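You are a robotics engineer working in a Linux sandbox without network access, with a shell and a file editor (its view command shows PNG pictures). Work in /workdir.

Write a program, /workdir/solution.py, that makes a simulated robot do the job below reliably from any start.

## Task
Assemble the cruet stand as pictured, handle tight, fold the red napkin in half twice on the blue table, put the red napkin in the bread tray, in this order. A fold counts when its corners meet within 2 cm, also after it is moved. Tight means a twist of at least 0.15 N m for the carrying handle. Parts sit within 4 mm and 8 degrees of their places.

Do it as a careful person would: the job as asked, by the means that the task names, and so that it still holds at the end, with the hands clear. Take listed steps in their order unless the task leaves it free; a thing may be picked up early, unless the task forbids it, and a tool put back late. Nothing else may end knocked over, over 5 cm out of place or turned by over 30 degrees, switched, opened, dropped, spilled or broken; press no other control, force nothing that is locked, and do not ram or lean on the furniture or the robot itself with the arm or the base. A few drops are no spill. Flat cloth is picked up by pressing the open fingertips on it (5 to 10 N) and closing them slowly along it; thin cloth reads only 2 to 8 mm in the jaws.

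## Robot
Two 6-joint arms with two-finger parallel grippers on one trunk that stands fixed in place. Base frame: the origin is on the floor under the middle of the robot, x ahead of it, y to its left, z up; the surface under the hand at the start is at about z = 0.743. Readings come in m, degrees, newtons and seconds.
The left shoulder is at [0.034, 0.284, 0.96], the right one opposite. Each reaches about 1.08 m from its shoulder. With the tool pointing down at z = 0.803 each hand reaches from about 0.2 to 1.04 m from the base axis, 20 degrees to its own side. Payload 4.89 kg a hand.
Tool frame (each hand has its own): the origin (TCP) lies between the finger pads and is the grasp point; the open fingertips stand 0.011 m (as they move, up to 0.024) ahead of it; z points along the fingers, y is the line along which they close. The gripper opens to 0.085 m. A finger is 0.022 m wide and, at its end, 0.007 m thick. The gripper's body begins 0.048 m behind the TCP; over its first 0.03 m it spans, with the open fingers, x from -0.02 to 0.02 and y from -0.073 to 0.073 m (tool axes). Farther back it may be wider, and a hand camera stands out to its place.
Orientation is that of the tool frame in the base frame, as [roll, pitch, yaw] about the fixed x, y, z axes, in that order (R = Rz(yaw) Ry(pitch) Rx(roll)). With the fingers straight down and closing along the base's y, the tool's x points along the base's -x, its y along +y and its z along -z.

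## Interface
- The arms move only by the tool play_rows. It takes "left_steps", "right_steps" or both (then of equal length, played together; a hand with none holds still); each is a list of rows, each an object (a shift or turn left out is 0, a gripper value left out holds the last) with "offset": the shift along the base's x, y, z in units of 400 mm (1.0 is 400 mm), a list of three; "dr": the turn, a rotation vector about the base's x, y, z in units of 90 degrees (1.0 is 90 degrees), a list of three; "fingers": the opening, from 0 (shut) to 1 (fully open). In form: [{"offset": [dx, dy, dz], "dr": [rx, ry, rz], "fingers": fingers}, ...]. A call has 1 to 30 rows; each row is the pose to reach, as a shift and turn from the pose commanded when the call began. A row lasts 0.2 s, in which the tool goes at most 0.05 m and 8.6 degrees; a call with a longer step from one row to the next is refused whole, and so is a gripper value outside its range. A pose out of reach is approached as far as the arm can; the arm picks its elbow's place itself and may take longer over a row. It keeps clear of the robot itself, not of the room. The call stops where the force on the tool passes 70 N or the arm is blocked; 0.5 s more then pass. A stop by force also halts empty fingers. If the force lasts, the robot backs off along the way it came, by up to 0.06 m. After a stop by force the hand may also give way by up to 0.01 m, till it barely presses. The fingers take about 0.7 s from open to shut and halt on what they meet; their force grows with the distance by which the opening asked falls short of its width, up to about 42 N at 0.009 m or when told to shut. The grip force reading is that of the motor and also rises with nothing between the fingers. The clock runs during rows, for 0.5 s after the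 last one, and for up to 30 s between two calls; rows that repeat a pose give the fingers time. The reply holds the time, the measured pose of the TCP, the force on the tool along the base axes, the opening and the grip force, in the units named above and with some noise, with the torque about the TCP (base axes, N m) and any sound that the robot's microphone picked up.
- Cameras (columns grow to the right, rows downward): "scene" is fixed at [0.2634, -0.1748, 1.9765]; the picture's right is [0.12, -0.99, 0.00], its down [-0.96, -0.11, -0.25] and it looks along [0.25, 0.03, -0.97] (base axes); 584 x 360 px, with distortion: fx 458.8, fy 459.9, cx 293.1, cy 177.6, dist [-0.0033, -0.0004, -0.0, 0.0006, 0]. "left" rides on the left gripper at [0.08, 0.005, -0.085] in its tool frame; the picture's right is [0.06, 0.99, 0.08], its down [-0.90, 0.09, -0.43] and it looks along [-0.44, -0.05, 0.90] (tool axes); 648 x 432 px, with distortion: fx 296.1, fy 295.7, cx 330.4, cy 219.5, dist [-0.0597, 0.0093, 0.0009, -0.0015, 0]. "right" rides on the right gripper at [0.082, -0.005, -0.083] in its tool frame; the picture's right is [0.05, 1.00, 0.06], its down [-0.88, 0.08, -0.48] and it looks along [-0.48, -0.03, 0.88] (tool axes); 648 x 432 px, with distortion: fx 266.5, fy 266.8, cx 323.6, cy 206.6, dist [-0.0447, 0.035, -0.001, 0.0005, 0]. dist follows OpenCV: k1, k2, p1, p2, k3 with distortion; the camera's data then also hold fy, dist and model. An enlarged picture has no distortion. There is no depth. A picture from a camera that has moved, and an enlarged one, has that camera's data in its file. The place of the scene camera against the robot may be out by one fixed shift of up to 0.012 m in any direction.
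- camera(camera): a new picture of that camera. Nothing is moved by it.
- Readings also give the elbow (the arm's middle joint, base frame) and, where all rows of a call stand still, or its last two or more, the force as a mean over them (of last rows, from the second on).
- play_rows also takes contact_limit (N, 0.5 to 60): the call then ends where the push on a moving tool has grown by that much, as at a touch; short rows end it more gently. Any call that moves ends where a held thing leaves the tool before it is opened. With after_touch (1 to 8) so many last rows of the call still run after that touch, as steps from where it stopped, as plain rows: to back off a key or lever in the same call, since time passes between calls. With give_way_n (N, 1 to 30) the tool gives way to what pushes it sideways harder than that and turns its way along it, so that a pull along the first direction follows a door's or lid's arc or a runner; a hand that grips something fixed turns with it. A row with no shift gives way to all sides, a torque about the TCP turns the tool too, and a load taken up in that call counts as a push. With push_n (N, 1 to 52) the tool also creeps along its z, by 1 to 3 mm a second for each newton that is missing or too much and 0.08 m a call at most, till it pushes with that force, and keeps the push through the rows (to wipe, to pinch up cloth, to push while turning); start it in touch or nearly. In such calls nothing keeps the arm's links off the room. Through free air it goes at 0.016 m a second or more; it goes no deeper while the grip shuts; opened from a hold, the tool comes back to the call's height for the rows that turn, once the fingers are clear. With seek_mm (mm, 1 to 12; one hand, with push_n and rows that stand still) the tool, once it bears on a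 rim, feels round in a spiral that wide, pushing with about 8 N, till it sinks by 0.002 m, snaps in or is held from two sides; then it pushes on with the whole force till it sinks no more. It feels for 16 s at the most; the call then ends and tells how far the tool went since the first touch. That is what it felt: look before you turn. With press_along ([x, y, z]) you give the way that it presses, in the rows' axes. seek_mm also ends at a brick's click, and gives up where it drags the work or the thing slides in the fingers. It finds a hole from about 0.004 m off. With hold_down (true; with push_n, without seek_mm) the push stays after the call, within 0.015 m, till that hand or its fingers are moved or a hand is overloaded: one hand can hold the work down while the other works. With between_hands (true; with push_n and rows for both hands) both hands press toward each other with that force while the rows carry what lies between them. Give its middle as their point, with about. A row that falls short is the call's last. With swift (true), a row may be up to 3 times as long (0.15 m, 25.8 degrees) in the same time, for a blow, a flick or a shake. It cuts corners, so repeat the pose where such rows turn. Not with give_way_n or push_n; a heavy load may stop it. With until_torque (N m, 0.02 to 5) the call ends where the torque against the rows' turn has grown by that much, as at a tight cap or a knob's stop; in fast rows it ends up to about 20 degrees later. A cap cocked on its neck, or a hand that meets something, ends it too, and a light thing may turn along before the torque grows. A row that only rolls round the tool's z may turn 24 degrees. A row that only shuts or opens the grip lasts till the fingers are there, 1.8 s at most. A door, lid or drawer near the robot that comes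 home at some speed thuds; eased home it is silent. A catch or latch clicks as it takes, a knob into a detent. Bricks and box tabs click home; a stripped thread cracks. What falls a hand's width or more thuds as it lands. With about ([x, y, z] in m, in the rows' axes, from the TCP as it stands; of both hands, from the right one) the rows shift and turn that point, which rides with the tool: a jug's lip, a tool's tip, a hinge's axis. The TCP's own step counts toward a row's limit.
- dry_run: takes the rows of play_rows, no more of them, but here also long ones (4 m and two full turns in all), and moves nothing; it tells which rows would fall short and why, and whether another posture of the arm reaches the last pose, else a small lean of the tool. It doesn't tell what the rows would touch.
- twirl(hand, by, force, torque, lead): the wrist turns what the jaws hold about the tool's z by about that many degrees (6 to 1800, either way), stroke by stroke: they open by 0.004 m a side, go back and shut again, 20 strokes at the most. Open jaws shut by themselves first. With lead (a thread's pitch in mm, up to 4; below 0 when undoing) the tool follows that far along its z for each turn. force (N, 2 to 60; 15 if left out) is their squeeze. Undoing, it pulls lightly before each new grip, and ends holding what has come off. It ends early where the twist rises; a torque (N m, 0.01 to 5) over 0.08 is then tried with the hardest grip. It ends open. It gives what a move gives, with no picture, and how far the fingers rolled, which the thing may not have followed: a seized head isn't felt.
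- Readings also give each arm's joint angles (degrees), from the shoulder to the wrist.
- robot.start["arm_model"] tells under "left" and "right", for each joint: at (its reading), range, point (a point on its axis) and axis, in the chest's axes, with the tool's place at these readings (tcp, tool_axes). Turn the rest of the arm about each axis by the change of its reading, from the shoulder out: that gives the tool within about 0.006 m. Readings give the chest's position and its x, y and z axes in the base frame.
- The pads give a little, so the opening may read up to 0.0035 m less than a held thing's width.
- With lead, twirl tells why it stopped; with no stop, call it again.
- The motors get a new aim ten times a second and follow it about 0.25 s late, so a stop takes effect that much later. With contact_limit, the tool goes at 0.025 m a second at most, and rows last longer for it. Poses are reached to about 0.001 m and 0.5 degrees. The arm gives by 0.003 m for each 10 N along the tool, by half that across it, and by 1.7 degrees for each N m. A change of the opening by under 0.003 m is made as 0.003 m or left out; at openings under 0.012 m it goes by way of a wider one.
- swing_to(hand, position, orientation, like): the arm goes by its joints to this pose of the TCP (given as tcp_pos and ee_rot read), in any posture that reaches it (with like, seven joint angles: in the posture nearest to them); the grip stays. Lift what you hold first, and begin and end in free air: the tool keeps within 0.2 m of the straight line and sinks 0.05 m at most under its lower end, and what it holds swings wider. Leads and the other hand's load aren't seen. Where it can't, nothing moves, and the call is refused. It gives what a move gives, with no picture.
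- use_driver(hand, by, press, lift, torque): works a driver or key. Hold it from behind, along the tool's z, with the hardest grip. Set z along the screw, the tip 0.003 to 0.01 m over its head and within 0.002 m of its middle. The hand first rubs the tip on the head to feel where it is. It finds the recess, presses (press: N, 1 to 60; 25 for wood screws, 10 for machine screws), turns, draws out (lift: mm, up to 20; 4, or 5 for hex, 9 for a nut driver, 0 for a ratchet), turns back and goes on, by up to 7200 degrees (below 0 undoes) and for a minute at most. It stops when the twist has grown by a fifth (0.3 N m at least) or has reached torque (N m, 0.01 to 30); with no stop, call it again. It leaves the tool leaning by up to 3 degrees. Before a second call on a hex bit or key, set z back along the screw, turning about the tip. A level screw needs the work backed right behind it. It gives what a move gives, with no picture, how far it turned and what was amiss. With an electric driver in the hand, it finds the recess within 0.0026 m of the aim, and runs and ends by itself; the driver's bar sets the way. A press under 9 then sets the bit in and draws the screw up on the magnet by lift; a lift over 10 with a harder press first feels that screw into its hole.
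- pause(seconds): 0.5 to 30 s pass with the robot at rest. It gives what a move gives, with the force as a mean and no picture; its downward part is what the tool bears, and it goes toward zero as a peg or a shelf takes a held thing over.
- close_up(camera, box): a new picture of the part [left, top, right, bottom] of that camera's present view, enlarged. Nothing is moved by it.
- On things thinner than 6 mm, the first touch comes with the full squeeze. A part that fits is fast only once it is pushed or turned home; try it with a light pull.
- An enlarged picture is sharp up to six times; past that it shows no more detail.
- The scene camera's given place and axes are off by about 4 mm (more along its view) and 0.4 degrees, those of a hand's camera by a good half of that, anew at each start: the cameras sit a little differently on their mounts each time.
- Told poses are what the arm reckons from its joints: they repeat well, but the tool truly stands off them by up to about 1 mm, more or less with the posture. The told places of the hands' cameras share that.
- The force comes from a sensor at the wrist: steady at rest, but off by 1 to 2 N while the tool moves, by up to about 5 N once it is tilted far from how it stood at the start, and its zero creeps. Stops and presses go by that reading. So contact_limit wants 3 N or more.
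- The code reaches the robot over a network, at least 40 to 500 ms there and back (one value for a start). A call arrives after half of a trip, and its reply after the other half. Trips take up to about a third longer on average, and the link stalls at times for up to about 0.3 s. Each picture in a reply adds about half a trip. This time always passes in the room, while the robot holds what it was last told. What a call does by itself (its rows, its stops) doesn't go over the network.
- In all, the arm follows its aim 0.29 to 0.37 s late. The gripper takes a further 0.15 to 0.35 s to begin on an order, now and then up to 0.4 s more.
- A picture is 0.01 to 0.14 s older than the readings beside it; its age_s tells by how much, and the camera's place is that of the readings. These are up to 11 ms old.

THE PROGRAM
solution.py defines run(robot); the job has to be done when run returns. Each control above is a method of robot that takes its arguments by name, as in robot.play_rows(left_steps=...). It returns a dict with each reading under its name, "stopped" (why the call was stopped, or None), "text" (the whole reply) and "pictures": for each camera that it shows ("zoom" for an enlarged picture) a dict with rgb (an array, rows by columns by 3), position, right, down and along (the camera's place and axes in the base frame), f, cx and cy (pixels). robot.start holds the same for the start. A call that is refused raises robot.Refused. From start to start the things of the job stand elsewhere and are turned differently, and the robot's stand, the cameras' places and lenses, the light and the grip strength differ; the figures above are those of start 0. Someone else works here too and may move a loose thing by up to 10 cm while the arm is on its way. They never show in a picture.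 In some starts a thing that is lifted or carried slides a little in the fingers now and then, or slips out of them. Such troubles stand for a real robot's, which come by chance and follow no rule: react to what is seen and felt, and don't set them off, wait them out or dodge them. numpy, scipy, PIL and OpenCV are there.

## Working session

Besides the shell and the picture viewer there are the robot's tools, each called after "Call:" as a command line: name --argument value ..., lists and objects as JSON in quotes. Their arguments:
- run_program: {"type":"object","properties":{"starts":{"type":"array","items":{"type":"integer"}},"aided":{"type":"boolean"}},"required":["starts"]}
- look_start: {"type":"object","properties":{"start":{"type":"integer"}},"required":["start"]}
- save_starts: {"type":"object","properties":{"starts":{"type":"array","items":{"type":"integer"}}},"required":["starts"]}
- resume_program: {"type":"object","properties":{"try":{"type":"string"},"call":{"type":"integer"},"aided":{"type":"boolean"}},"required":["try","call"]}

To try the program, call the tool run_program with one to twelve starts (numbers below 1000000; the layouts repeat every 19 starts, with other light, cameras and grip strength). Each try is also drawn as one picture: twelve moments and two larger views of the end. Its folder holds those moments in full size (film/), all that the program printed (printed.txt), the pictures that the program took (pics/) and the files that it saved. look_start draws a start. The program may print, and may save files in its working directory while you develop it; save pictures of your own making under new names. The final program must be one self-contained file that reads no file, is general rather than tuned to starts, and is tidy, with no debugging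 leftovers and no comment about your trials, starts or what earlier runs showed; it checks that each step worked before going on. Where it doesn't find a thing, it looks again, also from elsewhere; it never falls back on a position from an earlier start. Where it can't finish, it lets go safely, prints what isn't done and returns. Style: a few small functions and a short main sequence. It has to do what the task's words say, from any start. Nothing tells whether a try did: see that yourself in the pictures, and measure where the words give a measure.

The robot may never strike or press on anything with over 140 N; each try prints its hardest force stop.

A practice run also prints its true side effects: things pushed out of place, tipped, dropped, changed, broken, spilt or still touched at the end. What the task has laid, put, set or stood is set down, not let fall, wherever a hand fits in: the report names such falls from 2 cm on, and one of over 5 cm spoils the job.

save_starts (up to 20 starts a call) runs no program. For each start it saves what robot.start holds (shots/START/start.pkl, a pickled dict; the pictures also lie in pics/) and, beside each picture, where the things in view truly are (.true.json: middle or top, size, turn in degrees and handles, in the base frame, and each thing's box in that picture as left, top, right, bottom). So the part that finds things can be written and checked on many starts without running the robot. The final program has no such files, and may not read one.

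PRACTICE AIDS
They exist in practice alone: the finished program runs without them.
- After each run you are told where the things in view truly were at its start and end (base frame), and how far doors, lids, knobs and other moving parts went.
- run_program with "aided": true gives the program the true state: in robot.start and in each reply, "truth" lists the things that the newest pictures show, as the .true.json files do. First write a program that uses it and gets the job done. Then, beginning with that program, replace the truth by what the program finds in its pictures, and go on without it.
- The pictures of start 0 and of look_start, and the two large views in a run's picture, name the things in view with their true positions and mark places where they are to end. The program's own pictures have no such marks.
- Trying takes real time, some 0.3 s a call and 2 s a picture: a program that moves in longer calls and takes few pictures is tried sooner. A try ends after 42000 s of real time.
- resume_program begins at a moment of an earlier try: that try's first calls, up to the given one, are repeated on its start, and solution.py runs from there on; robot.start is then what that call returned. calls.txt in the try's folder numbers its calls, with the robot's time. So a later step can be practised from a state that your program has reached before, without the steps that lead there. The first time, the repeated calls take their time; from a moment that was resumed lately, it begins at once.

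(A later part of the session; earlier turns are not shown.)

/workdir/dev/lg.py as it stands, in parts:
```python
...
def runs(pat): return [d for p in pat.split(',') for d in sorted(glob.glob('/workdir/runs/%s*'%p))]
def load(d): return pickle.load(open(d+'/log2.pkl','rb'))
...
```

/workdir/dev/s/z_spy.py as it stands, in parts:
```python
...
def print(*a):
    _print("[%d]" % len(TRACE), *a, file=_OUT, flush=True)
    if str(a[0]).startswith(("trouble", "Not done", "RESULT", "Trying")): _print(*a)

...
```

```bash
cd /workdir; cat dev/s/d_kit.py dev/s/e_fit.py
```

```text
# ---------------------------------------------------------------- finding the kit

# In mm at the kit's nominal size: a part's radius by height, the rim that shows from above and
# its height, where the fingertips end on it and its width there, where it is held when it lies,
# and the heights of its foot over the table where it enters its place and where it is home.
Shape = namedtuple("Shape", "levels radii radius rim tips width waist entry home")
SHAPES = {
    "cruet": Shape((0, 54, 66.5, 78, 92, 96), (22.2, 23.5, 20, 10, 10, 11.9),
                   6.85, 96, 77, 23.8, 42, 26, 12),
    "handle": Shape((0, 4, 20, 98, 104, 122, 128), (12.2, 12.2, 4.7, 4.7, 13.2, 13.2, 6.5),
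                    13.3, 118, 96, 26.2, 112, 38, 29),
    "pot": Shape((0, 42, 49, 53), (16, 16.5, 13.5, 7), 16.5, 40, 26, 33, 30, 26, 12),
    "cork": Shape((0, 10, 11, 23), (6, 6.6, 10.3, 10.3), 10.3, 22, 14, 20.6, 17, 108, 96),
}
SLANTED_CORK = (0.5, 3, 11, 13, 23.5, 26, 27.5), (2.5, 6, 6.6, 10.3, 10.3, 7.5, 3)
STAND_SIZE, STAND_TOP = np.array([0.132, 0.160]), 0.026
SOCKETS = {"cruet": (0.0317, 0.0437, 0.0242), "pot": (-0.0369, 0.0437, 0.0172)}
NAMES = {"cruet": ("oil cruet", "vinegar cruet"), "pot": ("salt pot", "paprika pot")}
ORDER = ("handle", *NAMES["cruet"], *NAMES["pot"], "cork", "cork")
RED_LIMIT = {"cruet": 0.05, "pot": 0.4}
HAND = "left"
TIGHT = 0.22
Part = namedtuple("Part", "name shape foot axis", defaults=[UP])


def redness(view, points):
    colours = log_colour(view, points[None])[0]
    return np.mean(np.nan_to_num(colours[:, 0] - colours[:, 1]))


def name_of(kind, view, points):
    return NAMES[kind][int(redness(view, points) > RED_LIMIT[kind])] if kind in NAMES else kind


def waist_of(part):
    return part.foot + part.shape.waist * part.axis


def gap_to(part, points):
    """How far points lie outside a part."""
    levels, radii = part.shape.levels, np.maximum.accumulate(part.shape.radii[::-1])[::-1]
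    along = (points - part.foot) @ part.axis
    aside = np.linalg.norm(np.cross(points - part.foot, part.axis), axis=-1)
    return np.max([aside - np.interp(along, levels, radii), along - levels[-1], -along], 0)


def silhouette(levels, radii):
    """Evenly spaced points round a lying part."""
    corners = np.c_[np.r_[levels, levels[::-1], levels[0]], np.r_[-radii, radii[::-1], -radii[0]]]
    run = np.r_[0, np.cumsum(span(np.diff(corners, axis=0)))]
    marks = np.linspace(0, run[-1], 64, endpoint=False)
    return np.stack([np.interp(marks, run, values) for values in (*corners.T, 0 * run)], -1)


class Kit:
    """What is known of the stand and its parts."""

    def __init__(self, rig, table, napkin):
        self.rig, self.table, self.napkin = rig, table, napkin
        self.z = table.centre[2]
        self.corner = Box(table.point(*table.size * [-0.5, 0.5]), table.yaw, None)
        self.grid = Box(self.corner.point(0.25, -0.28, 0.012), table.yaw, (0.7, 0.8)).grid()
        self.stand = self.scale = self.leaflet = self.before = None
        self.sockets, self.loose, self.fitted, self.blocked = {"handle": (0, 0)}, [], [], []

    def shape(self, kind):
        return Shape(*(self.scale / 1000 * np.array(sizes) for sizes in SHAPES[kind]))

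    def place(self, socket, height):
        """The point of a part's place at a height over the table."""
        return at_height(self.stand.point(*self.sockets[socket][:2]), self.z + height)

    def parts(self):
        return self.loose + [Part(socket, shape, self.place(socket, shape.home))
                             for socket, shape in self.fitted]

    def changed(self, views):
        """Where all views show other colours than in the first survey."""
        maps = np.array([log_colour(view, self.grid) for view in views])
        self.before = maps if self.before is None else self.before
        change = maps - self.before
        change = abs(change - np.nanmedian(change, (1, 2), keepdims=True)).max(-1)
        return ndimage.uniform_filter(np.nan_to_num(np.fmin.reduce(change)), 3) > 0.17

    def survey(self):
        """Look over the table's left half and find the leaflet, the stand and the loose parts."""
        shift = 0.01 * (self.rig.attempt // 2)
        spots = ((0.08, 0.36), (0.08, 0.17), (0.08, 0), (0.3, 0), (0.3, 0.15), (0.28, 0.33))
        views = [look_down(self.rig, HAND, self.corner.point(ahead + shift, -right - shift), 0.35)
                 for ahead, right in spots]
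        grid, covered = self.grid, cover_all(views, self.grid)
        ahead, left, _ = np.moveaxis(self.corner.local(grid), -1, 0)
        open_rows = covered[:, abs(left[0] + 0.26) < 0.16].mean(1) < 0.85
        self.leaflet = ahead[open_rows & (ahead[:, 0] < 0.52), 0].max()
        self.napkin = find_box(covered, span(grid - self.napkin.centre) < 0.12, grid,
                               [self.napkin.size], self.napkin.yaw + np.arange(-12, 13, 3))
        bare = (self.napkin.outside(grid) > 0.008) & (self.table.outside(grid) < 0)
        sizes = np.outer([self.scale] if self.scale else [0.95, 1.02, 1.09], STAND_SIZE)
        self.measure_stand(find_box(covered, bare & (ahead < self.leaflet) & (left > -0.5), grid,
                                    sizes, range(-90, 90, 6)))
        bare &= self.stand.outside(grid) > 0.004
        bare &= left > self.corner.local(self.napkin.centre)[1]
        things = np.where(bare, covered & ~ndimage.grey_opening(covered, 33), self.changed(views))
        self.list_parts(things & (ahead > 0) & (ahead < self.leaflet + 0.03))

    def list_parts(self, things):
        """Take a close look at the marked spots, the largest first, till all parts are found."""
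        depth, fits = CELL * ndimage.distance_transform_edt(things), []
        self.loose, sure = [], []
        while len(sure) + len(self.fitted) < len(ORDER) and len(fits) < 14:
            for part in sure + self.parts()[len(self.loose):]:
                for height in np.linspace(0, part.shape.levels[-1], 12):
                    near = span(self.grid - part.foot - height * part.axis)
                    depth[near < part.shape.radii.max() + 0.006] = 0
            if depth.max() < 0.005:
                break
            spot = self.grid.reshape(-1, 3)[depth.argmax()]
            depth[span(self.grid - spot) < 0.02] = 0
            with suppress(Failed):
                fits.append(self.examine(spot, SHAPES))
            self.loose, sure, wanted = [], [], list(ORDER[len(self.fitted):])
            for share, part in sorted(fits, key=lambda fit: -fit[0]):
                apart = all(gap_to(other, waist_of(part)) > 0.004 for other in self.parts())
                if share > 0.58 and part.name in wanted and apart:
                    wanted.remove(part.name)
                    self.loose.append(part)
                    sure += [part] * int(share > 0.74)
        print([(p.name, p.foot, p.axis.round(2)) for p in self.loose], self.stand)  # DEV

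    def measure_stand(self, rough):
        """Fit the stand's outline from above; reads its sockets' colours the first time."""
        top = at_height(rough.centre, self.z + STAND_TOP * (self.scale or 1))
        view = look_down(self.rig, HAND, top, 0.3, 0.13)
        stand, share = fit_box(view, rough._replace(centre=top), 0.018, 0.0004)
        scale = stand.size[0] / STAND_SIZE[0]
        if self.stand is None and share > 0.6 and abs(scale - 1) < 0.13:
            self.scale, self.stand = scale, self.read_sockets(view, stand, scale)
        require(self.stand and share > 0.4 and abs(scale - self.scale) < 0.02,
                "the cruet stand is not found")
        self.stand = stand._replace(yaw=self.stand.yaw + wrap(stand.yaw - self.stand.yaw, 180))

    def read_sockets(self, view, stand, scale):
        """Turn the stand's frame to its large sockets, and note which colour is where."""
        def rims(kind):
            ahead, left, radius = scale * np.array(SOCKETS[kind])
            return [(ahead, side * left, radius) for side in (1, -1)]

        stand = max(stand, stand._replace(yaw=stand.yaw + 180), key=lambda box: sum(
            fit_circle(view, box.point(*rim[:2]), rim[2], 0.002)[1]
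            for kind in SOCKETS for rim in rims(kind)))
        for kind, names in NAMES.items():
            self.sockets.update(zip(names, sorted(rims(kind), key=lambda rim: redness(
                view, ring(stand.point(*rim[:2], -0.015), 0.006)))))
        return stand

    def standing(self, view, kind, spot, reach):
        """How surely a view from above shows this kind of part on end near a spot, and the part."""
        shape = self.shape(kind)
        centre, share = fit_circle(view, spot + shape.rim * UP, shape.radius, reach)
        top = log_colour(view, ring(centre, np.linspace(0, 0.005, 9)[:, None, None])).max(-1)
        body = ring(centre, 0.67 * shape.radii.max())
        if kind == "cruet":
            lip = ring(centre, 1.35 * shape.radius)[None]
            share *= np.median(log_colour(view, lip).max(-1)) - np.median(top) > 0.2
        elif kind == "pot":
            share *= 1.1 * (np.median(top) - np.quantile(top, 0.03) > 0.3)
        share *= np.median(cover(view, body[None])) > 0.2
        if kind == "cork" and fit_circle(view, centre, shape.radii[0], 0.002)[1] > 0.65:
            return share - 0.1, Part(kind, shape, centre, -UP)
        return share - 0.1, Part(name_of(kind, view, body), shape, at_height(centre, spot[2]))

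    def lying(self, view, kind, spot):
        """How surely a view from above shows this kind of part on its side, and the part."""
        shape = self.shape(kind)
        levels, radii = np.array(SLANTED_CORK) * self.scale / 1000 if kind == "cork" else shape[:2]
        waist, yaw, share = fit_outline(view, spot + radii.max() * UP,
                                        silhouette(levels - shape.waist, radii),
                                        radii.max() + 0.008, 0.002, range(0, 360, 4))
        axis = turn("z", yaw) @ turn("y", 75 if kind == "cork" else 89.5) @ UP
        name = name_of(kind, view, ring(waist - 0.5 * shape.waist * axis, 0.6 * radii.max()))
        return share + 2 * levels[-1] - 0.13, Part(name, shape, waist - shape.waist * axis, axis)

    def examine(self, spot, kinds):
        """How surely a look from above shows one of these kinds of part at a spot, and the part."""
        spot = at_height(spot, self.stand.centre[2] if self.stand.outside(spot) < 0 else self.z)
        view = look_down(self.rig, HAND, spot + 0.05 * UP, 0.27, 0.05)
        fits = [self.standing(view, kind, spot, 0.018) for kind in kinds]
        if max(share for share, _ in fits) < 0.75:
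            view = self.rig.look(HAND, spot, 0.13)
            fits += [self.lying(view, kind, spot) for kind in kinds]
        print("examine", spot, max(fits, key=lambda fit: fit[0])[1].name, [int(100 * f[0]) for f in fits])  # DEV
        return max(fits, key=lambda fit: fit[0] + 5 * fit[1].shape.radii.max())

    def clearance(self, points, without=None):
        """How far these points stay from what stands on and beside the table."""
        height = points[..., 2] - self.z
        ahead, left, _ = np.moveaxis(self.corner.local(points), -1, 0)
        past = ahead - self.leaflet
        gaps = [np.maximum(self.stand.outside(points), height - STAND_TOP * self.scale),
                np.maximum(-past, 0.5 * height - 0.86 * past - 0.01),
                np.maximum(0.04 - left, height - 0.06), np.maximum(0.08 - left, height - 0.14)]
        gaps += [gap_to(part, points) for part in self.parts() if part is not without]
        return np.min(gaps, 0).min(-1)


# ---------------------------------------------------------------- assembling the kit

def hand_points(width):
    """Points on the outside of the hand, its camera and the wrist, in the tool frame."""
    def plate(x, y, z):
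        xs, ys = (np.linspace(*ends, int(np.ptp(ends) / 0.012) + 2) for ends in (x, y))
        return np.stack(np.meshgrid(xs, np.r_[ys, -ys], z), -1).reshape(-1, 3)

    half = width / 2
    return np.vstack([plate((-0.011, 0.011), (half, half + 0.008), [0.024, 0.005]),
                      plate((-0.014, 0.014), (half, half + 0.017), [-0.014]),
                      plate((-0.02, 0.02), (half, half + 0.03), [-0.03]),
                      plate((-0.02, 0.02), (0, 0.068), [-0.05]),
                      plate((0.04, 0.115), (0, 0.03), [-0.062]),
                      *(ring(-back * UP, 0.04 + 0.02 * (back > 0.2), 16)
                        for back in np.arange(0.078, 0.3, 0.02))])


def placed(pose, points):
    return pose.pos + points @ pose.rot.T


def raised(pose, by, width=None):
    return Pose(pose.pos + by * UP, pose.rot, width)


def room(kit, pose, points, part):
    """The room round the hand at a pose, counted up to 15 mm; less where it was blocked before."""
    if not (within_reach(HAND, pose) and within_reach(HAND, raised(pose, 0.06))):
        return -1
    blocked = sum(span(pose.pos - other.pos) < 0.02 and np.sum(pose.rot * other.rot) > 2.8
                  for other in kit.blocked)
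    over_table = placed(pose, points[points[:, 2] < -0.04])[:, 2].min() - kit.z - 0.005
    return min(kit.clearance(placed(pose, points), part), over_table, 0.015) - 0.03 * blocked


def holds(rig, width):
    return abs(rig.width(HAND) + 0.001 - width) < 0.005


def take(kit, part, pose, width):
    """Come down on a part and grip it; gives the part as it lies in the tool frame."""
    rig = kit.rig
    rise(rig, HAND, kit.z + 0.2)
    rig.go(HAND, Pose(at_height(pose.pos, kit.z + 0.2), pose.rot, width + 0.014))
    if not (rig.go(HAND, raised(pose, 0.05)) and rig.go(HAND, pose, contact_limit=5)):
        kit.blocked.append(pose)
        raise Failed(f"the way to the {part.name} is blocked")
    now = rig.pose(HAND)
    rig.grip([HAND], width + 0.006, width + 0.001, width - 0.004, 0)
    if not holds(rig, width):
        release(rig, max(width, rig.width(HAND)), 0.05)
        raise Failed(f"the {part.name} is not in the fingers")
    return part._replace(foot=(part.foot - now.pos) @ now.rot * [1, 0, 1], axis=part.axis @ now.rot)


def release(rig, width, lift):
    rig.grip([HAND], rig.width(HAND) + 0.003, width + 0.012)
    rig.shift(HAND, lift * UP, step=0.015)


def free_pose(kit, part, held, lean):
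    """The pose, at this lean, that puts the held part on the table with the most room round it."""
    points = hand_points(kit.rig.width(HAND) + 0.02)
    spine = held.foot + np.linspace(0, held.shape.levels[-1], 9)[:, None] * held.axis
    height = kit.z + span(tool(0, lean) @ held.axis) * held.shape.radii.max()
    spots, ways = kit.grid[::8, ::8].reshape(-1, 1, 3), []
    for yaw in range(-150, 151, 15):
        rot = tool(yaw, lean)
        ground = spots + (spine - held.foot) @ rot.T * [1, 1, 0]
        free = np.min([kit.napkin.outside(ground) + 0.01, -kit.table.outside(ground) - 0.05,
                       (ground - kit.napkin.centre)[..., 1]], (0, 2))
        free = np.minimum(free, kit.clearance(ground, part)) - 0.02 * (rot @ held.axis)[1]
        for i in np.argsort(-free)[:12]:
            pose = Pose(at_height(spots[i, 0], height) - rot @ held.foot, rot)
            ways.append((free[i] + 3 * room(kit, pose, points, part) - 1e-5 * abs(yaw), pose))
    return max(ways, key=lambda way: way[0])[1]


def set_aside(kit, part, held, lean):
    """Set the held part down on a free spot; gives where its waist then is."""
    rig, pose, high = kit.rig, free_pose(kit, part, held, lean), kit.z + 0.25
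    width = rig.width(HAND)
    rise(rig, HAND, high)
    rig.go(HAND, pose._replace(pos=at_height(pose.pos, high)), raised(pose, 0.04), step=0.025)
    require(holds(rig, width), f"the {part.name} slipped out of the fingers")
    rig.go(HAND, raised(pose, -0.008), contact_limit=4, step=0.003)
    release(rig, max(width, part.shape.width), 0.06)
    return placed(pose, waist_of(held))


def stand_up(kit, part):
    """Turn a fallen part a quarter toward upright, or if it is hemmed in, lay it in the open."""
    shape, ways = part.shape, []
    tilt = min(np.degrees(np.arccos(part.axis[2])), 90)
    yaws = [heading(part.axis)] if span(part.axis) else range(0, 180, 30)
    grips = [(shape.waist, lean) for lean in range(-75, 50, 10)]
    grips += [(max(shape.waist / 2, 0.016), lean) for lean in range(-35, 40, 10)]
    for (along, lean), yaw, side in product(grips, yaws, (1, -1)):
        rot, middle = tool(yaw + 90 + 90 * side, lean), part.foot + along * part.axis
        width = 2 * np.interp(along, shape.levels, shape.radii)
        depth = min((middle[2] - kit.z - 0.003 - 0.011 * span(rot[:, 2])) / -rot[2, 2], 0.01)
        pose, points = tips_at(middle + depth * rot[:, 2], rot), hand_points(width + 0.014)
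        score, turned = room(kit, pose, points, part) + 0.02 * along, lean - side * tilt
        ways.append((score - 1e-5 * abs(lean), pose, width, lean))
        heights = (points - (part.foot - pose.pos) @ rot) @ tool(0, turned)[2]
        if heights.min() + shape.radii.max() * (part.axis[2] < 0) > 0.002:
            ways.append((score + 0.012 - 1e-5 * abs(turned), pose, width, turned))
    _, pose, width, lean = max(ways, key=lambda way: way[0])
    print("stand_up", part.name, _, width, np.degrees(np.arcsin(-pose.rot[2, 0])), lean)  # DEV
    return set_aside(kit, part, take(kit, part, pose, width), lean)


def locate(kit, name):
    """A fresh look at a loose part, which is stood up if it has fallen."""
    known = [part for part in kit.loose if part.name == name]
    require(known, f"the {name} is not found")
    part = max(known, key=lambda part: part.axis[2])
    spot = waist_of(part)
    for _ in range(5):
        share, seen = kit.examine(spot, name.split()[-1:])
        require(share > 0.58 and seen.name == name, f"the {name} is no longer where it was")
        kit.loose, part = [seen if other is part else other for other in kit.loose], seen
        if part.axis[2] == 1:
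            return part
        spot = stand_up(kit, part)
    raise Failed(f"the {name} does not stay upright")


def plan_grasp(kit, part, home):
    """Poses to take a standing part and to leave it at its home, with the most room."""
    points = hand_points(part.shape.width + 0.014)
    behind = points[points[:, 2] < 0.02]
    best, yaws = (-np.inf,), np.arange(-170, 180, 10)
    for lean in (0,) if part.name == "handle" else (0, 12, 24, -12):
        takes, leaves = ([tips_at(foot + part.shape.tips * UP, tool(yaw, lean)) for yaw in yaws]
                         for foot in (part.foot, home))
        first = np.array([room(kit, pose, points, part) for pose in takes])[:, None]
        second = np.array([room(kit, pose, behind, part) for pose in leaves])
        score = (first + second + np.minimum(first, second) - 2e-4 * abs(lean)
                 - 1e-5 * (abs(yaws - yaws[:, None]) + 0.3 * abs(yaws)))
        i, j = np.unravel_index(score.argmax(), score.shape)
        if score[i, j] > best[0]:
            best = score[i, j], takes[i], leaves[j]
            note = (part.name, lean, yaws[i], yaws[j], first[i], second[j])  # DEV
    print(note)  # DEV
    return best[1:]


def carry(kit, part, start, end):
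    """Bring a held part from one pose to another, clear of the things between them."""
    between, _ = blend(HAND, start, end)
    load = (ring(part.foot, part.shape.radii.max()) - start.pos) @ start.rot
    points = np.r_[hand_points(part.shape.width), load]
    way = np.vstack([placed(pose._replace(pos=at_height(pose.pos, 0)), points)
                     for pose in map(between, np.linspace(0, 1, 25))])
    for z in max(start.pos[2] + 0.04, end.pos[2]) + np.arange(0, 0.2, 0.01):
        if kit.clearance(way + z * UP, part) > 0.01:
            break
    print("carry", z - start.pos[2])  # DEV
    kit.rig.go(HAND, *(Pose(at_height(p.pos, z), p.rot) for p in (start, end)), step=0.025)
    require(holds(kit.rig, part.shape.width), f"the {part.name} slipped out of the fingers")
    return kit.rig.go(HAND, end)


def push(rig, force, rows=8, **options):
    rig.call("play_rows", **{HAND + "_steps": [{}] * rows}, push_n=force, press_along=[0, 0, -1],
             **options)


def insert(rig, held, home):
    """Lower a held part into its place, feeling for it if it lands on the rim."""
    def short():
        return placed(rig.pose(HAND), held.foot) - home

    depth = held.shape.entry - held.shape.home
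    for height in (depth + 0.004, -0.001):
        rig.shift(HAND, height * UP - short(), contact_limit=5, step=0.004)
    print("short", short(), rig.state["left_contact_force"])  # DEV
    if short()[2] > depth / 2:
        push(rig, 10, 5, seek_mm=5)
        print("seek", short(), rig.state["left_contact_force"], rig.state["stopped"])  # DEV
    if short()[2] < depth - 0.003:
        push(rig, 6)
    print("pushed", short(), rig.state["left_contact_force"], rig.heard)  # DEV
    return "snap" in rig.heard or -0.007 < short()[2] < depth - 0.003


def screw_tight(rig, width):
    """Turn the handle in long strokes, bearing down so that the stand stays put."""
    for _ in range(9):
        start = rig.pose(HAND)
        joint = posture(HAND, start)[0]
        rows = [{"dr": [0, 0, -angle / 90]} for angle in range(0, 300, 10) if joint + angle < 150]
        reply = rig.call("play_rows", **{HAND + "_steps": rows or [{}]},
                         push_n=18, until_torque=TIGHT)
        print("stroke", posture(HAND, rig.pose(HAND))[0] - joint, reply["left_moment"], reply["stopped"])  # DEV
        if "torque" in str(reply["stopped"]) and posture(HAND, rig.pose(HAND))[0] < joint + 35:
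            return True
        rig.grip([HAND], width + 0.014)
        rig.go(HAND, Pose(start.pos, turn("z", joint + 150) @ start.rot))
        rig.grip([HAND], width + 0.003, 0)
        require(holds(rig, width), "the handle is not in the fingers")
    return False


def seated(kit, name, home):
    """The part, if a look from above shows it in its place."""
    kind = name.split()[-1]
    view = look_down(kit.rig, HAND, at_height(home, kit.z + 0.09), 0.24, 0.04)
    share, part = kit.standing(view, kind, home, 0.006)
    print("seated", name, part.name, share, part.foot - home)  # DEV
    right = part.name == name and part.axis[2] == 1 and span(part.foot - home) < 0.004
    return part if share > 0.58 and right else None


def put_home(kit, part, home):
    """Take a part, put it in its place and let go; if it won't go there, set it aside."""
    rig, shape = kit.rig, part.shape
    start, end = plan_grasp(kit, part, home)
    held, rig.heard = take(kit, part, start, shape.width), ""
    if not (carry(kit, part, start, raised(end, shape.entry - shape.home + 0.02))
            and insert(rig, held, home)
            and (part.name != "handle" or screw_tight(rig, shape.width))):
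        set_aside(kit, part, held, np.degrees(np.arcsin(-start.rot[2, 0])))
        raise Failed(f"the {part.name} does not go home")
    release(rig, shape.width, shape.levels[-1] - shape.tips + 0.025)
    kit.loose = [other for other in kit.loose if other is not part]


def fit_part(kit, name):
    """Put a part in the stand and see that it sits there."""
    if kit.rig.attempt or kit.stand is None:
        kit.survey()
    shape = kit.shape(name.split()[-1])
    home = kit.place(name, shape.home)
    put_home(kit, kit.rig.attempt and seated(kit, name, home) or locate(kit, name), home)
    kit.measure_stand(kit.stand)
    require(seated(kit, name, kit.place(name, shape.home)), f"the {name} is not in its place")
    kit.fitted.append((name, shape))


def press_cork(rig, top):
    """Press on a cork with the shut fingertips; tells whether it is felt at its full depth."""
    poses = [tips_at(top + 0.01 * UP, tool(heading(top - SHOULDER[HAND]), lean), 0)
             for lean in (0, 12, 24)]
    pose = max(poses, key=lambda pose: within_reach(HAND, raised(pose, 0.05)))
    require(rig.go(HAND, raised(pose, 0.05, 0)) and rig.go(HAND, pose, contact_limit=8),
            "the way to the cork is blocked")
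    push(rig, 8, 5)
    if rig.tips(HAND)[2] > top[2] - 0.006:
        push(rig, 10 if "snap" in rig.heard else 52, 12)
    proud = rig.tips(HAND)[2] - top[2]
    print("cork", proud, rig.heard)  # DEV
    rig.go(HAND, raised(pose, 0.05), step=0.01)
    return -0.005 < proud < (0.005 if "snap" in rig.heard else 0.002)


def fit_cork(kit, socket):
    """Put a cork in a cruet, unless it has one, and press it home."""
    if kit.rig.attempt:
        kit.survey()
    shape, kit.rig.heard = kit.shape("cork"), ""
    home = kit.place(socket, shape.home)
    cruet = seated(kit, socket, kit.place(socket, kit.shape("cruet").home))
    if cruet:
        home = at_height(cruet.foot, home[2])
        put_home(kit, locate(kit, "cork"), home)
    rise(kit.rig, HAND, kit.z + 0.2)
    require(press_cork(kit.rig, home + shape.levels[-1] * UP), f"the {socket} is not corked")
    kit.fitted.append((socket, shape))


def assemble(rig, table, napkin):
    """Fit all parts; gives the stand's outline."""
    kit = Kit(rig, table, napkin)
    for name in ORDER[:-2]:
        persist(rig, 6, fit_part, kit, name)
    for name in NAMES["cruet"]:
        persist(rig, 6, fit_cork, kit, name)
    park(rig, HAND)
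    return kit.stand
```

```bash
cd /workdir; cat dev/s/f_cloth.py dev/s/x_main.py; cat dev/lg.py dev/tr.py dev/mk.sh dev/final.sh
```

```text
# ---------------------------------------------------------------- handling cloth

# How far the cloth stands out over the table's edge, and where the lower fingertip comes up
# under it: outside that edge, and inside the cloth's side.
OVERHANG, BITE_OUT, BITE_IN = 0.027, 0.006, 0.015
# How far beyond the fingertips the cloth's held end comes to lie.
FLAP = {"left": 0.03, "right": 0.036}
# The sideways lean, in degrees, that keeps the two wrists apart.
SPLAY = {"left": 13, "right": -3}


def front_edge(rig, table):
    """A frame on the table's front edge straight ahead of the robot, measured from above."""
    edge = Box(table.point(-table.size[0] / 2, 0), table.yaw, None)
    edge = edge._replace(centre=edge.point(0, -edge.centre[1]))
    view = look_down(rig, "right", edge.point(0, -0.05 * rig.attempt), 0.3)
    left = np.linspace(-0.25, 0.25, 50)
    offset, strength = scan(cover, view, edge.point(0, left), towards(edge.yaw + 0 * left), 0.03)
    x, agrees = robust_solve(np.c_[1 + 0 * left, -left], offset, 0.001)
    require(np.mean(agrees & (strength > 0.3)) > 0.5, "the table's edge is not found")
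    return Box(edge.point(x[0], 0), edge.yaw + np.degrees(x[1]), None)


def cloth_box(views, edge, rough):
    """The box that the napkin fills, near where it should be."""
    grid = rough._replace(size=np.add(rough.size, 0.3)).grid()
    on_table = edge.local(grid)[..., 0] > 0.002
    covered = np.where(on_table, cover_all(views, grid), 0.6)
    box = find_box(covered, span(grid - rough.centre) < 0.12, grid, [rough.size],
                   rough.yaw + np.arange(-20, 21, 2))
    outside, covered = box.outside(grid)[on_table], covered[on_table]
    print("filled", covered[outside < 0].mean(), covered[abs(outside - 0.02) < 0.002].mean(), edge.local(box.centre), box.yaw - edge.yaw)  # DEV
    require(covered[outside < 0].mean() > 0.9, "the napkin does not lie flat and square")
    if min(box.size) < 0.6 * NAPKIN:
        require(covered[abs(outside - 0.02) < CELL].mean() < 0.22, "the napkin's edges do not meet")
    return box


def find_cloth(rig, edge, rough):
    height = 0.2 + 0.5 * min(rough.size) + 0.02 * rig.attempt
    view = look_down(rig, "right", rough.centre, height, yaw=90)
    return view, cloth_box([view], edge, rough)


def trace(view, point, outward, aside, reach):
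    """Move a point outward or inward, in line with the cloth's edge a little to its side."""
    points = point + aside + np.linspace(0, 0.012, 7)[:, None] * level(aside)
    offset, strength = scan(cover, view, points, outward + 0 * points, reach)
    return point + np.median(offset) * outward * (np.median(strength) > 0.25)


def cloth_corner(view, box, ahead, left, reach=0.015):
    """The cloth's corner near that corner of a box."""
    corner = box.point(*np.multiply(box.size, [ahead, left]) / 2)
    normals = ahead * towards(box.yaw), left * towards(box.yaw + 90)
    for inset, (outward, other) in product((reach + 0.005, 0.008), (normals[::-1], normals)):
        corner = trace(view, corner, outward, -inset * other, inset)
    return corner


def holds_cloth(rig, hands):
    return all(rig.width(hand) > 0.0008 for hand in hands)


def slanted(hand, yaw, lean):
    """The fingers slant toward yaw, one behind the other, with the wrist and camera outward."""
    return tool(yaw, lean) @ turn("x", SPLAY[hand]) @ turn("z", 90 * SIDE[hand])


def scoop(rig, bites, yaw, lean):
    """Bring one finger of each hand up under cloth that overhangs the table, and grip it."""
    def lower_tips(*stations, **options):
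        paths = {}
        for hand, bite in bites.items():
            rot = slanted(hand, yaw, lean)
            paths[hand] = [tips_at(bite + ahead * towards(yaw) + up * UP
                                   + SIDE[hand] * width / 2 * rot[:, 1], rot, width)
                           for ahead, up, width in stations]
        require(rig.move(paths, **options), "the table's edge cannot be reached")

    deepest = 0.018 - OPEN * np.sin(np.radians(lean))
    lower_tips((-0.034, 0.16, OPEN), (-0.034, 0.02, OPEN))
    lower_tips((-0.034, deepest + 0.005, OPEN), (-0.01, deepest, OPEN), contact_limit=8)
    lower_tips((0, 0.003, OPEN), *np.linspace((0, 0.007, 0.075), (0.01, 0.019, 0.015), 7),
               (0.01, 0.019, 0), step=0.008)
    rig.grip(bites, 0)
    print("scoop", [(rig.width(hand), rig.state[hand + "_contact_force"]) for hand in bites])  # DEV
    require(holds_cloth(rig, bites), "the napkin is not in the fingers")


def slanted_path(hand, spot, yaw, stations, width=None):
    """Poses of the slanted fingertips, each so far ahead of and over a spot and at its lean."""
    return [tips_at(spot + ahead * towards(yaw) + up * UP, slanted(hand, yaw, lean), width)
            for ahead, up, lean in stations]


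def lead(rig, spots, yaw, stations, step=0.012):
    """Lead the held napkin through these stations."""
    rig.move({hand: slanted_path(hand, spots[hand], yaw, stations) for hand in spots}, step)
    require(holds_cloth(rig, spots), "the napkin slipped out of the fingers")


def slip_out(rig, spots, yaw, station, ahead):
    """Open the fingers a little and draw them off, so that the flap between them falls flat."""
    stations = np.add(station, [(0, 0, 0)] * 4 + [(ahead, 0.011, 0), (1.3 * ahead, 0.07, 0)])
    rig.move({hand: slanted_path(hand, spots[hand], yaw, stations, 0.022) for hand in spots}, 0.01)


def slide(rig, cloth, end, yaw):
    """Press on the napkin with the open fingertips and move and turn it as a whole."""
    start, degrees = cloth.centre, yaw - cloth.yaw
    rig.go("right", *(tips_at(start + up * UP, tool(cloth.yaw + 45), OPEN) for up in (0.08, 0.009)))
    rig.call("play_rows", right_steps=[{}] * 14, push_n=5)
    shares = np.r_[np.linspace(0, 1, 4 + int(max(span(end - start) / 0.012, abs(degrees) / 6))), 1]
    rig.call("play_rows", push_n=5, right_steps=[
        {"offset": (share * (end - start) / 0.4).tolist(), "dr": [0, 0, share * degrees / 90]}
        for share in shares])
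    print("slid", rig.state["right_contact_force"], rig.pose("right").pos - end, rig.state["stopped"])  # DEV
    rig.shift("right", 0.06 * UP, step=0.02)


def present(rig, edge, cloth, overhang):
    """See that the folded napkin overhangs enough; gives its box and where to grip it."""
    for _ in range(3):
        view, cloth = find_cloth(rig, edge, cloth)
        far, middle = cloth_corner(view, cloth, 1, -1), edge.local(cloth.centre)
        lack = edge.local(far)[0] - cloth.size[0] - 0.008 + overhang + 0.004 * rig.attempt
        print("lack", lack, edge.local(far)); show("present", edge, rig)  # DEV
        if -0.008 < lack < 0.005 and abs(cloth.yaw - edge.yaw) < 7:
            break
        slide(rig, cloth, edge.point(middle[0] - lack, middle[1]), edge.yaw)
    bites = {}
    for hand, side in SIDE.items():
        rim = edge.point(0, edge.local(cloth.point(-middle[0], 0.08 * side))[1])
        rim = trace(view, rim, side * towards(edge.yaw + 90), 0.006 * towards(edge.yaw), 0.015)
        print("rim", edge.local(rim))  # DEV
        bites[hand] = Box(rim, edge.yaw, None).point(-BITE_OUT, -BITE_IN * side)
    return cloth, bites


# ---------------------------------------------------------------- folding

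def pinch_middle(rig, edge, napkin):
    """Pinch up the napkin at both ends of its middle line, the left hand at the near end."""
    spots = {hand: napkin.point(-0.14 * side, 0) for hand, side in SIDE.items()}
    rots = {hand: max((tool(napkin.yaw, lean) for lean in range(0, 45, 3)), key=lambda rot: all(
        within_reach(hand, tips_at(spots[hand] + [0.01, 0, up], rot), 0.01) for up in (0, 0.17)))
        for hand in SIDE}

    def over(hand, up, aside=0):
        return tips_at(spots[hand] + [0, aside * SIDE[hand], up], rots[hand], 0.04)

    rig.move({hand: [over(hand, 0.22, 0.12), over(hand, 0.14)] for hand in SIDE})
    views = [rig.look(hand) for hand in SIDE]
    require(span(cloth_box(views, edge, napkin).centre - napkin.centre) < 0.012, "the napkin moved")
    for hand, view, inset in zip(SIDE, views, (0.0335, -0.0135)):
        corners = [cloth_corner(view, napkin, -SIDE[hand], left) for left in (1, -1)]
        print("corners", corners, span(corners[0] - corners[1]), np.degrees(np.arcsin(-rots[hand][2, 0])))  # DEV
        spots[hand] = napkin._replace(centre=np.mean(corners, 0)).point(inset, -0.0025)
    require(rig.move({hand: [over(hand, 0.05), over(hand, 0.01)] for hand in SIDE}),
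            "the way to the napkin is blocked")
    rig.grip(SIDE, *[0.04] * 7, 0.03, 0.02, 0, 0, push_n=7)
    return spots


def fold_once(rig, edge, napkin, stand):
    """Lift the napkin by its middle line and lay it down double, one end over the table's edge."""
    rough = napkin._replace(centre=at_height(napkin.centre, edge.centre[2]))
    _, napkin = find_cloth(rig, edge, rough)
    clear_of_stand = edge.local(stand.grid())[..., 1].min() - 0.21
    lane = min(clear_of_stand, max(edge.local(napkin.centre)[1] - 0.05, 0))
    show("flat", edge, rig)  # DEV
    spots = pinch_middle(rig, edge, napkin)
    gripped, line = holds_cloth(rig, SIDE), spots["right"] - spots["left"]
    crease = Box(edge.point(0.0335 - OVERHANG, lane + 0.075), edge.yaw + 2, None)

    def laying(hand, ahead):
        rot = rig.pose(hand).rot
        turned = turn("z", crease.yaw - heading(line)) @ rot
        return [tips_at(spots[hand] + 0.17 * UP, rot),
                *(tips_at(crease.point(ahead, -0.185 * share, 0.012 + 0.158 * share), turned)
                  for share in np.linspace(1, 0, 15))]

    if gripped:
        rig.move({"left": laying("left", 0), "right": laying("right", span(line))}, step=0.02)
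    rig.grip(SIDE, 0.045)
    rig.move({hand: [raised(rig.pose(hand), 0.1)] for hand in SIDE}, step=0.03)
    park(rig, "left")
    require(gripped, "the napkin is not in the fingers")
    return Box(crease.point(0.131, -0.075), crease.yaw, (0.325, 0.16))


def fold_again(rig, edge, strip):
    """Take the strip's near corners over the table's edge and lay them on its far corners."""
    strip, bites = present(rig, edge, strip, OVERHANG)
    scoop(rig, bites, edge.yaw, 32)
    show("scooped", edge, rig)  # DEV
    lead(rig, bites, edge.yaw, [(0.028, 0.035, 30), (0.08, 0.09, 15), (0.145, 0.12, 0)], 0.02)
    far = Box(cloth_corner(rig.look("right"), strip, 1, -1, 0.02), strip.yaw, None)
    print("far", edge.local(far.centre)); show("apex", edge, rig)  # DEV
    spots = {hand: far.point(-FLAP[hand], BITE_IN) + bites[hand] - bites["right"] for hand in SIDE}
    lead(rig, spots, edge.yaw, [(-0.1, 0.105, 0), (-0.035, 0.055, 0), (0, 0.014, 0)])
    show("laid", edge, rig)  # DEV
    slip_out(rig, spots, edge.yaw, (0, 0.014, 0), 0.03)
    park(rig, "left")
    return Box(far.point(-0.08, 0.08), edge.yaw, (0.16, 0.16))


# ---------------------------------------------------------------- the bread tray

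def turn_to_edge(rig, edge, square):
    """Turn the folded napkin so that its four corners stand out over the table's edge."""
    view, square = find_cloth(rig, edge, square)
    print("square", [edge.local(cloth_corner(view, square, a, b)) for a in (1, -1) for b in (-1, 1)])  # DEV
    rig.look("right", square.centre, 0.11); show("RESULT f2", edge, rig)  # DEV
    corner = square.local(cloth_corner(view, square, 1, -1))
    lane = edge.local(square.centre)[1]
    goal = edge.point(-corner[1] - OVERHANG - 0.007, np.clip(0.03, lane, lane + 0.08))
    slide(rig, square, goal, edge.yaw - 90)
    return Box(goal, edge.yaw, square.size)


def find_tray(rig, table, middle):
    """The tray's rim, on the table round a point."""
    grid, views = Box(middle, table.yaw, (0.6, 0.7)).grid(), []
    for more in (0, 0.05, -0.05):
        views += [look_down(rig, "right", middle + [more - 0.06, left, 0], 0.38, yaw=90)
                  for left in (0.05, -0.08)]
        covered = cover_all(views, grid) & (table.outside(grid) < -0.01)
        tray = find_box(covered, (grid - middle)[..., 1] < 0.18, grid,
                        np.outer([0.215, 0.23, 0.245], [1, 1]), table.yaw + np.arange(-44, 45, 4))
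        view = look_down(rig, "right", tray.centre, 0.38, yaw=tray.yaw + 55)
        tray, share = fit_box(view, tray, 0.015, 0.001)
        print("tray", tray, share)  # DEV
        if share > 0.5:
            return tray
    raise Failed("the bread tray is not found")


def draw_down(rig, tray):
    """Lower the hanging napkin along a diagonal of the tray, so that it spreads out flat."""
    for slant, yaw in product((1, 0.7, 0.4, 0), (tray.yaw - 128, tray.yaw - 38)):
        goal = tray.centre + 0.063 * towards(yaw + 167) - 0.016 * UP
        stations = np.multiply([(0.25, 0.26, -25), (0.25, 0.22, -25), (0.16, 0.13, -22),
                                (0.11, 0.08, -10), (0.06, 0.04, 35), (0, 0.016, 40)], (1, 1, slant))
        if all(within_reach("right", pose) for pose in slanted_path("right", goal, yaw, stations)):
            break
    print("way", slant, yaw)  # DEV
    lead(rig, {"right": goal}, yaw, stations[:1], 0.02)
    lead(rig, {"right": goal}, yaw, stations[1:])
    show("down", tray, rig); rig.look("right")  # DEV
    slip_out(rig, {"right": goal}, yaw, stations[-1], -0.026)


def lay_in_tray(rig, table, edge, square, stand):
    """Carry the folded napkin by its four corners and draw it down flat into the tray."""
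    _, bites = present(rig, edge, square, OVERHANG + 0.006)
    bite = {"right": Box(bites["right"], edge.yaw, None).point(-0.007, 0.015)}
    scoop(rig, bite, edge.yaw + 55, 40)
    show("t scooped", edge, rig)  # DEV
    lead(rig, bite, edge.yaw + 55, [(0.02, 0.03, 40), (0.08, 0.12, 30), (0.12, 0.28, 10)], 0.02)
    tray = find_tray(rig, table, edge.point(0.26, edge.local(stand.centre)[1] - 0.6, 0.02))
    show("hung", edge, rig)  # DEV
    draw_down(rig, tray)
    return tray


def lies_in_tray(rig, tray):
    """Whether the napkin's red checks fill a square of its folded size within the tray."""
    grid = tray._replace(size=tray.size + 0.04).grid()
    view = look_down(rig, "right", tray.centre, 0.3, 0.16, tray.yaw + 90)
    red = log_colour(view, grid) @ [1, -2, 1]
    red = np.nan_to_num(red - np.nanmedian(red))
    checks = grid[ndimage.binary_opening(red > max(np.quantile(red, 0.99) / 2, 0.12), iterations=2)]
    print("checks", len(checks) * CELL ** 2, tray.outside(checks).max(), cv2.minAreaRect(np.float32(checks[:, :2]))[1]); show("RESULT tray", tray, rig)  # DEV
    return (len(checks) * CELL ** 2 > 0.0025 and tray.outside(checks).max() < 0
            and max(cv2.minAreaRect(np.float32(checks[:, :2]))[1]) < 0.195)


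# ---------------------------------------------------------------- the job

def run(robot):
    rig = Rig(robot)
    to_do = ["assembling the cruet stand", "folding the napkin", "laying it in the bread tray"]
    try:
        table, napkin = persist(rig, 3, find_table, rig)
        stand = assemble(rig, table, napkin)
        to_do.pop(0)
        edge = persist(rig, 3, front_edge, rig, table)
        strip = persist(rig, 4, fold_once, rig, edge, napkin, stand)
        square = persist(rig, 4, fold_again, rig, edge, strip)
        square = persist(rig, 3, turn_to_edge, rig, edge, square)
        to_do.pop(0)
        tray = persist(rig, 4, lay_in_tray, rig, table, edge, square, stand)
        require(lies_in_tray(rig, tray), "the napkin does not lie folded in the tray")
    except (Failed, robot.Refused) as trouble:
        print(f"Not done: {', '.join(to_do)} ({trouble})")
    for hand in SIDE:
        with suppress(robot.Refused):
            park(rig, hand)
import sys;sys.path.insert(0,'/workdir/dev');sys.path.insert(0,'/workdir/dev/s')
from mont import *
np.set_printoptions(precision=4, suppress=True, linewidth=200, legacy='1.25')
for _f in sorted(glob.glob('/workdir/dev/s/[a-w]_*.py')): exec(compile(open(_f).read(),_f,'exec'))
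def runs(pat): return [d for p in pat.split(',') for d in sorted(glob.glob('/workdir/runs/%s*'%p))]
def load(d): return pickle.load(open(d+'/log2.pkl','rb'))
def view(l,mount=None):
    p=dict(l['pic']); p['rgb']=cv2.imdecode(p['rgb'],1); return View(p,l['rot'],l['mount'] if mount is None else mount)
def u8(a): return np.clip(np.nan_to_num(a*(255 if a.dtype==bool else 1)),0,255).astype(np.uint8)
def rs(a,s): return cv2.resize(u8(a),None,fx=s,fy=s,interpolation=cv2.INTER_AREA)
def fit(a,n): return rs(a,n/max(a.shape[:2]))
if __name__=='__main__':
    ims=[];lab=[]
    for d in runs(sys.argv[1]):
        for i,l in enumerate(load(d)['log']):
            tag=l['tag']
            if eval(sys.argv[4]): ims.append(fit(view(l).picture['rgb'],int(sys.argv[3]))); lab.append('%s:%d'%(d.split('start')[-1],i))
    mont(ims,int(sys.argv[2]),'/workdir/v/a.jpg',lab)
from lg import *
d=runs(sys.argv[1])[0]; T=load(d)['trace']; names=sys.argv[4].split(',') if len(sys.argv)>4 else []
for i in range(int(sys.argv[2]),min(len(T),int(sys.argv[3]))+1):
    t=T[i-1]; s=t['state']
    if t['name'] in ('camera','close_up') and not names: continue
    o=[]
    for h in t['hands']: o+=[h[0],s[h+'_tcp_pos'],np.round(s[h+'_contact_force']).astype(int),s[h+'_gripper_width']]
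    print(i,s['t'],t['who'].split('/')[-1],*o,(s['stopped'] or '')[:70],[e[:110] for e in t['extra'] if not e.startswith('stopped')] if t['hands'] else '',*[(x['centre'],x['tilt']) for n in names for k in t['truth'] if n in k for x in t['truth'][k]])
cd /workdir; cat dev/s/[a-w]_*.py dev/s/${1:-x_main}.py dev/s/y_state.py dev/s/z_spy.py > solution.py; python dev/lint.py solution.py | grep -v "undefined show\|undefined TR\| in top"
cd /workdir; cat dev/s/[a-w]_*.py dev/s/x_main.py | grep -v "# DEV" > solution.py; python dev/lint.py solution.py; awk 'length > 100 {print FILENAME": "FNR": "$0}' solution.py
```

```bash
cd /workdir; cat dev/s/z_spy.py; cat dev/mont.py; ls runs | tail -70 | tr '\n' ' '; ls runs/*/log2.pkl | wc -l; cat > dev/t20.py <<'E'
from lg import *
d=runs('055_start1905')[0]; L=load(d)
print(L.keys())
for i,l in enumerate(L['log'][:30]): print(i,l['tag'],l.keys() if i==0 else '')
E
cd dev; python t20.py
```

```text
# ---- development only
import pickle, sys, traceback
np.set_printoptions(precision=4, suppress=True, linewidth=200, legacy='1.25')
LOG = []; TR = {}; TRACE = []
_call = Rig.call; _look = Rig.look
def _who():
    f = sys._getframe(2); n = []
    while f and f.f_code.co_name not in ("run", "<module>"): n.append(f.f_code.co_name); f = f.f_back
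    return "/".join(x for x in n[::-1] if not x.startswith(("<", "_")) and x not in ("go", "move", "look", "call", "shift"))
def _note(r):
    new = {}
    for t in r.get("truth") or []: new.setdefault(t["name"], []).append({k: v for k, v in t.items() if k != "box"})
    TR.update(new)
def _c(self, name, **k):
    r = _call(self, name, **k); _note(r)
    extra = [l[:300] for l in r["text"].split("\n") if l and not l.startswith(("left_", "right_", "chest", "t:", "left joints", "right joints", "picture"))]
    TRACE.append(dict(name=name, who=_who(), opts={a: b for a, b in k.items() if not a.endswith("_steps")}, hands=[a[:-6] for a in k if a.endswith("_steps")], extra=extra, truth=dict(TR), state={a: b for a, b in self.state.items() if a not in ("pictures", "truth", "text", "arm_model")}))
    return r
def _l(self, hand, *a, **k):
    v = _look(self, hand, *a, **k); p = dict(v.picture); p["rgb"] = cv2.imencode(".png", p["rgb"])[1]
    LOG.append(dict(tag=getattr(self, "tag", "") or _who(), cam=hand, pic=p, rot=v.rot, pos=self.pose(hand).pos, mount=self.mount[hand].copy(), truth=dict(TR), call=len(TRACE), args=a))
    return v
Rig.call = _c; Rig.look = _l
_run = run
def run(robot):
    _note(robot.start)
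    try: _run(robot)
    except Exception as e: print(traceback.format_exc()); _print("CRASH", repr(e)[:150])
    finally: pickle.dump(dict(log=LOG, trace=TRACE), open("log2.pkl", "wb"))

_OUT = open("out.txt", "w"); _print = print
def print(*a):
    _print("[%d]" % len(TRACE), *a, file=_OUT, flush=True)
    if str(a[0]).startswith(("trouble", "Not done", "RESULT", "Trying")): _print(*a)

def show(tag, frame, rig):
    if "red napkin" not in TR: return
    C = np.array(TR["red napkin"][0]["own_corners"]); mm = lambda x: str(np.round(x * 1000).astype(int).tolist()).replace(" ", "")
    if tag == "flat":
        t = TR["blue table"][0]; yaw = wrap(t["yaw"] + 90, 180)
        print("true edge", mm(frame.local(np.array(t["top"]) - (t["size"][1] / 2 + 0.009) * towards(yaw))), yaw - frame.yaw, C.tolist())
    print(tag, mm(frame.local(C)), "max", mm(np.linalg.norm(C[:, None] - C, axis=2).max()), *([] if "RES" in tag else ["tip", mm(frame.local(rig.tips("right")))]))
    if SNAP and tag not in ("flat",): snap(rig, tag)

SNAP = False
def snap(rig, tag, hands=()):
    if not hasattr(rig, "scene"): rig.scene = View(rig.call("camera", camera="scene")["pictures"]["scene"], np.eye(3), np.zeros(6))
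    v = rig.scene; c = np.array(TR["red napkin"][0]["centre"]); u, w = v.pixels(c + 0.17 * np.r_[v.axes, -v.axes]); H, W = v.picture["rgb"].shape[:2]
    box = np.clip([u.min(), w.min(), u.max(), w.max()], 0, [W, H] * 2).astype(int).tolist()
    p = dict(rig.call("close_up", camera="scene", box=box)["pictures"]["zoom"]); p["rgb"] = cv2.imencode(".png", p["rgb"])[1]
    LOG.append(dict(tag="snap " + tag, cam="scene", pic=p, rot=np.eye(3), mount=np.zeros(6), truth=dict(TR), call=len(TRACE)))
    rig.tag = "snap " + tag
    for h in hands: rig.look(h)
    rig.tag = ""
import cv2,numpy as np,pickle,sys
def mont(ims,cols,out,labels=None):
    h=max(i.shape[0] for i in ims);w=max(i.shape[1] for i in ims)
    rows=(len(ims)+cols-1)//cols
    M=np.zeros((rows*h,cols*w,3),np.uint8)
    for k,i in enumerate(ims):
        i=np.ascontiguousarray(i).copy()
        if i.ndim==2: i=np.dstack([i]*3)
        if labels: cv2.putText(i,str(labels[k]),(3,16),0,0.55,(255,255,0),2)
        M[(k//cols)*h:(k//cols)*h+i.shape[0],(k%cols)*w:(k%cols)*w+i.shape[1]]=i
    cv2.imwrite(out,M[...,::-1],[cv2.IMWRITE_JPEG_QUALITY,92])
def st(s): return pickle.load(open(f'/workdir/shots/{s}/start.pkl','rb'))
import json,glob
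def truth(s):
    T={}
    for f in glob.glob(f'/workdir/shots/{s}/pics/*.true.json'):
        for t in json.load(open(f))['things']:
            T[(t['name'],tuple(t.get('centre',t.get('top'))))]=t
    return list(T.values())
030_start50 030_start51 030_start56 031_start38 031_start44 032_start38 032_start44 032_start56 033_start2 033_start9 034_start2 034_start9 035_start2 036_start2 037_start2 038_start2 039_start0 039_start2 040_start0 041_start0 042_start38 042_start9 043_start10 043_start18 043_start7 043_start9 044_start18 045_start18 046_start1 046_start10 046_start18 047_start10 048_start10 049_start119 049_start59 049_start60 049_start61 049_start63 049_start64 049_start65 049_start68 050_start119 051_start119 051_start18 051_start64 051_start9 052_start119 052_start18 052_start61 052_start64 052_start9 053_start39 053_start42 053_start45 054_start1900 054_start1901 054_start1905 054_start1909 054_start1910 054_start1912 054_start1913 054_start1914 054_start1915 054_start1916 054_start1917 054_start1918 055_start1901 055_start1905 055_start1913 055_start1914 87
dict_keys(['log', 'trace'])
0  dict_keys(['tag', 'cam', 'pic', 'rot', 'pos', 'mount', 'truth', 'call', 'args'])
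1  
2 persist/find_table 
3 persist/find_table 
4 persist/find_table 
5 persist/find_table 
6 persist/find_table/calibrate/look_down 
7 persist/find_table/calibrate/look_down 
8 persist/find_table/calibrate/look_down 
9 persist/find_table/calibrate/look_down 
10 persist/find_table/calibrate/look_down 
11 persist/find_table/calibrate/look_down 
12 persist/find_table/calibrate/look_down 
13 persist/find_table/calibrate/look_down 
14 assemble/persist/fit_part/survey/look_down 
15 assemble/persist/fit_part/survey/look_down 
16 assemble/persist/fit_part/survey/look_down 
17 assemble/persist/fit_part/survey/look_down 
18 assemble/persist/fit_part/survey/look_down 
19 assemble/persist/fit_part/survey/look_down 
20 assemble/persist/fit_part/survey/measure_stand/look_down 
21 assemble/persist/fit_part/survey/list_parts/examine/look_down 
22 assemble/persist/fit_part/survey/list_parts/examine 
23 assemble/persist/fit_part/survey/list_parts/examine/look_down 
24 assemble/persist/fit_part/survey/list_parts/examine/look_down 
25 assemble/persist/fit_part/survey/list_parts/examine/look_down 
26 assemble/persist/fit_part/survey/list_parts/examine 
27 assemble/persist/fit_part/survey/list_parts/examine/look_down 
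28 assemble/persist/fit_part/survey/list_parts/examine/look_down 
29 assemble/persist/fit_part/survey/list_parts/examine/look_down 
```

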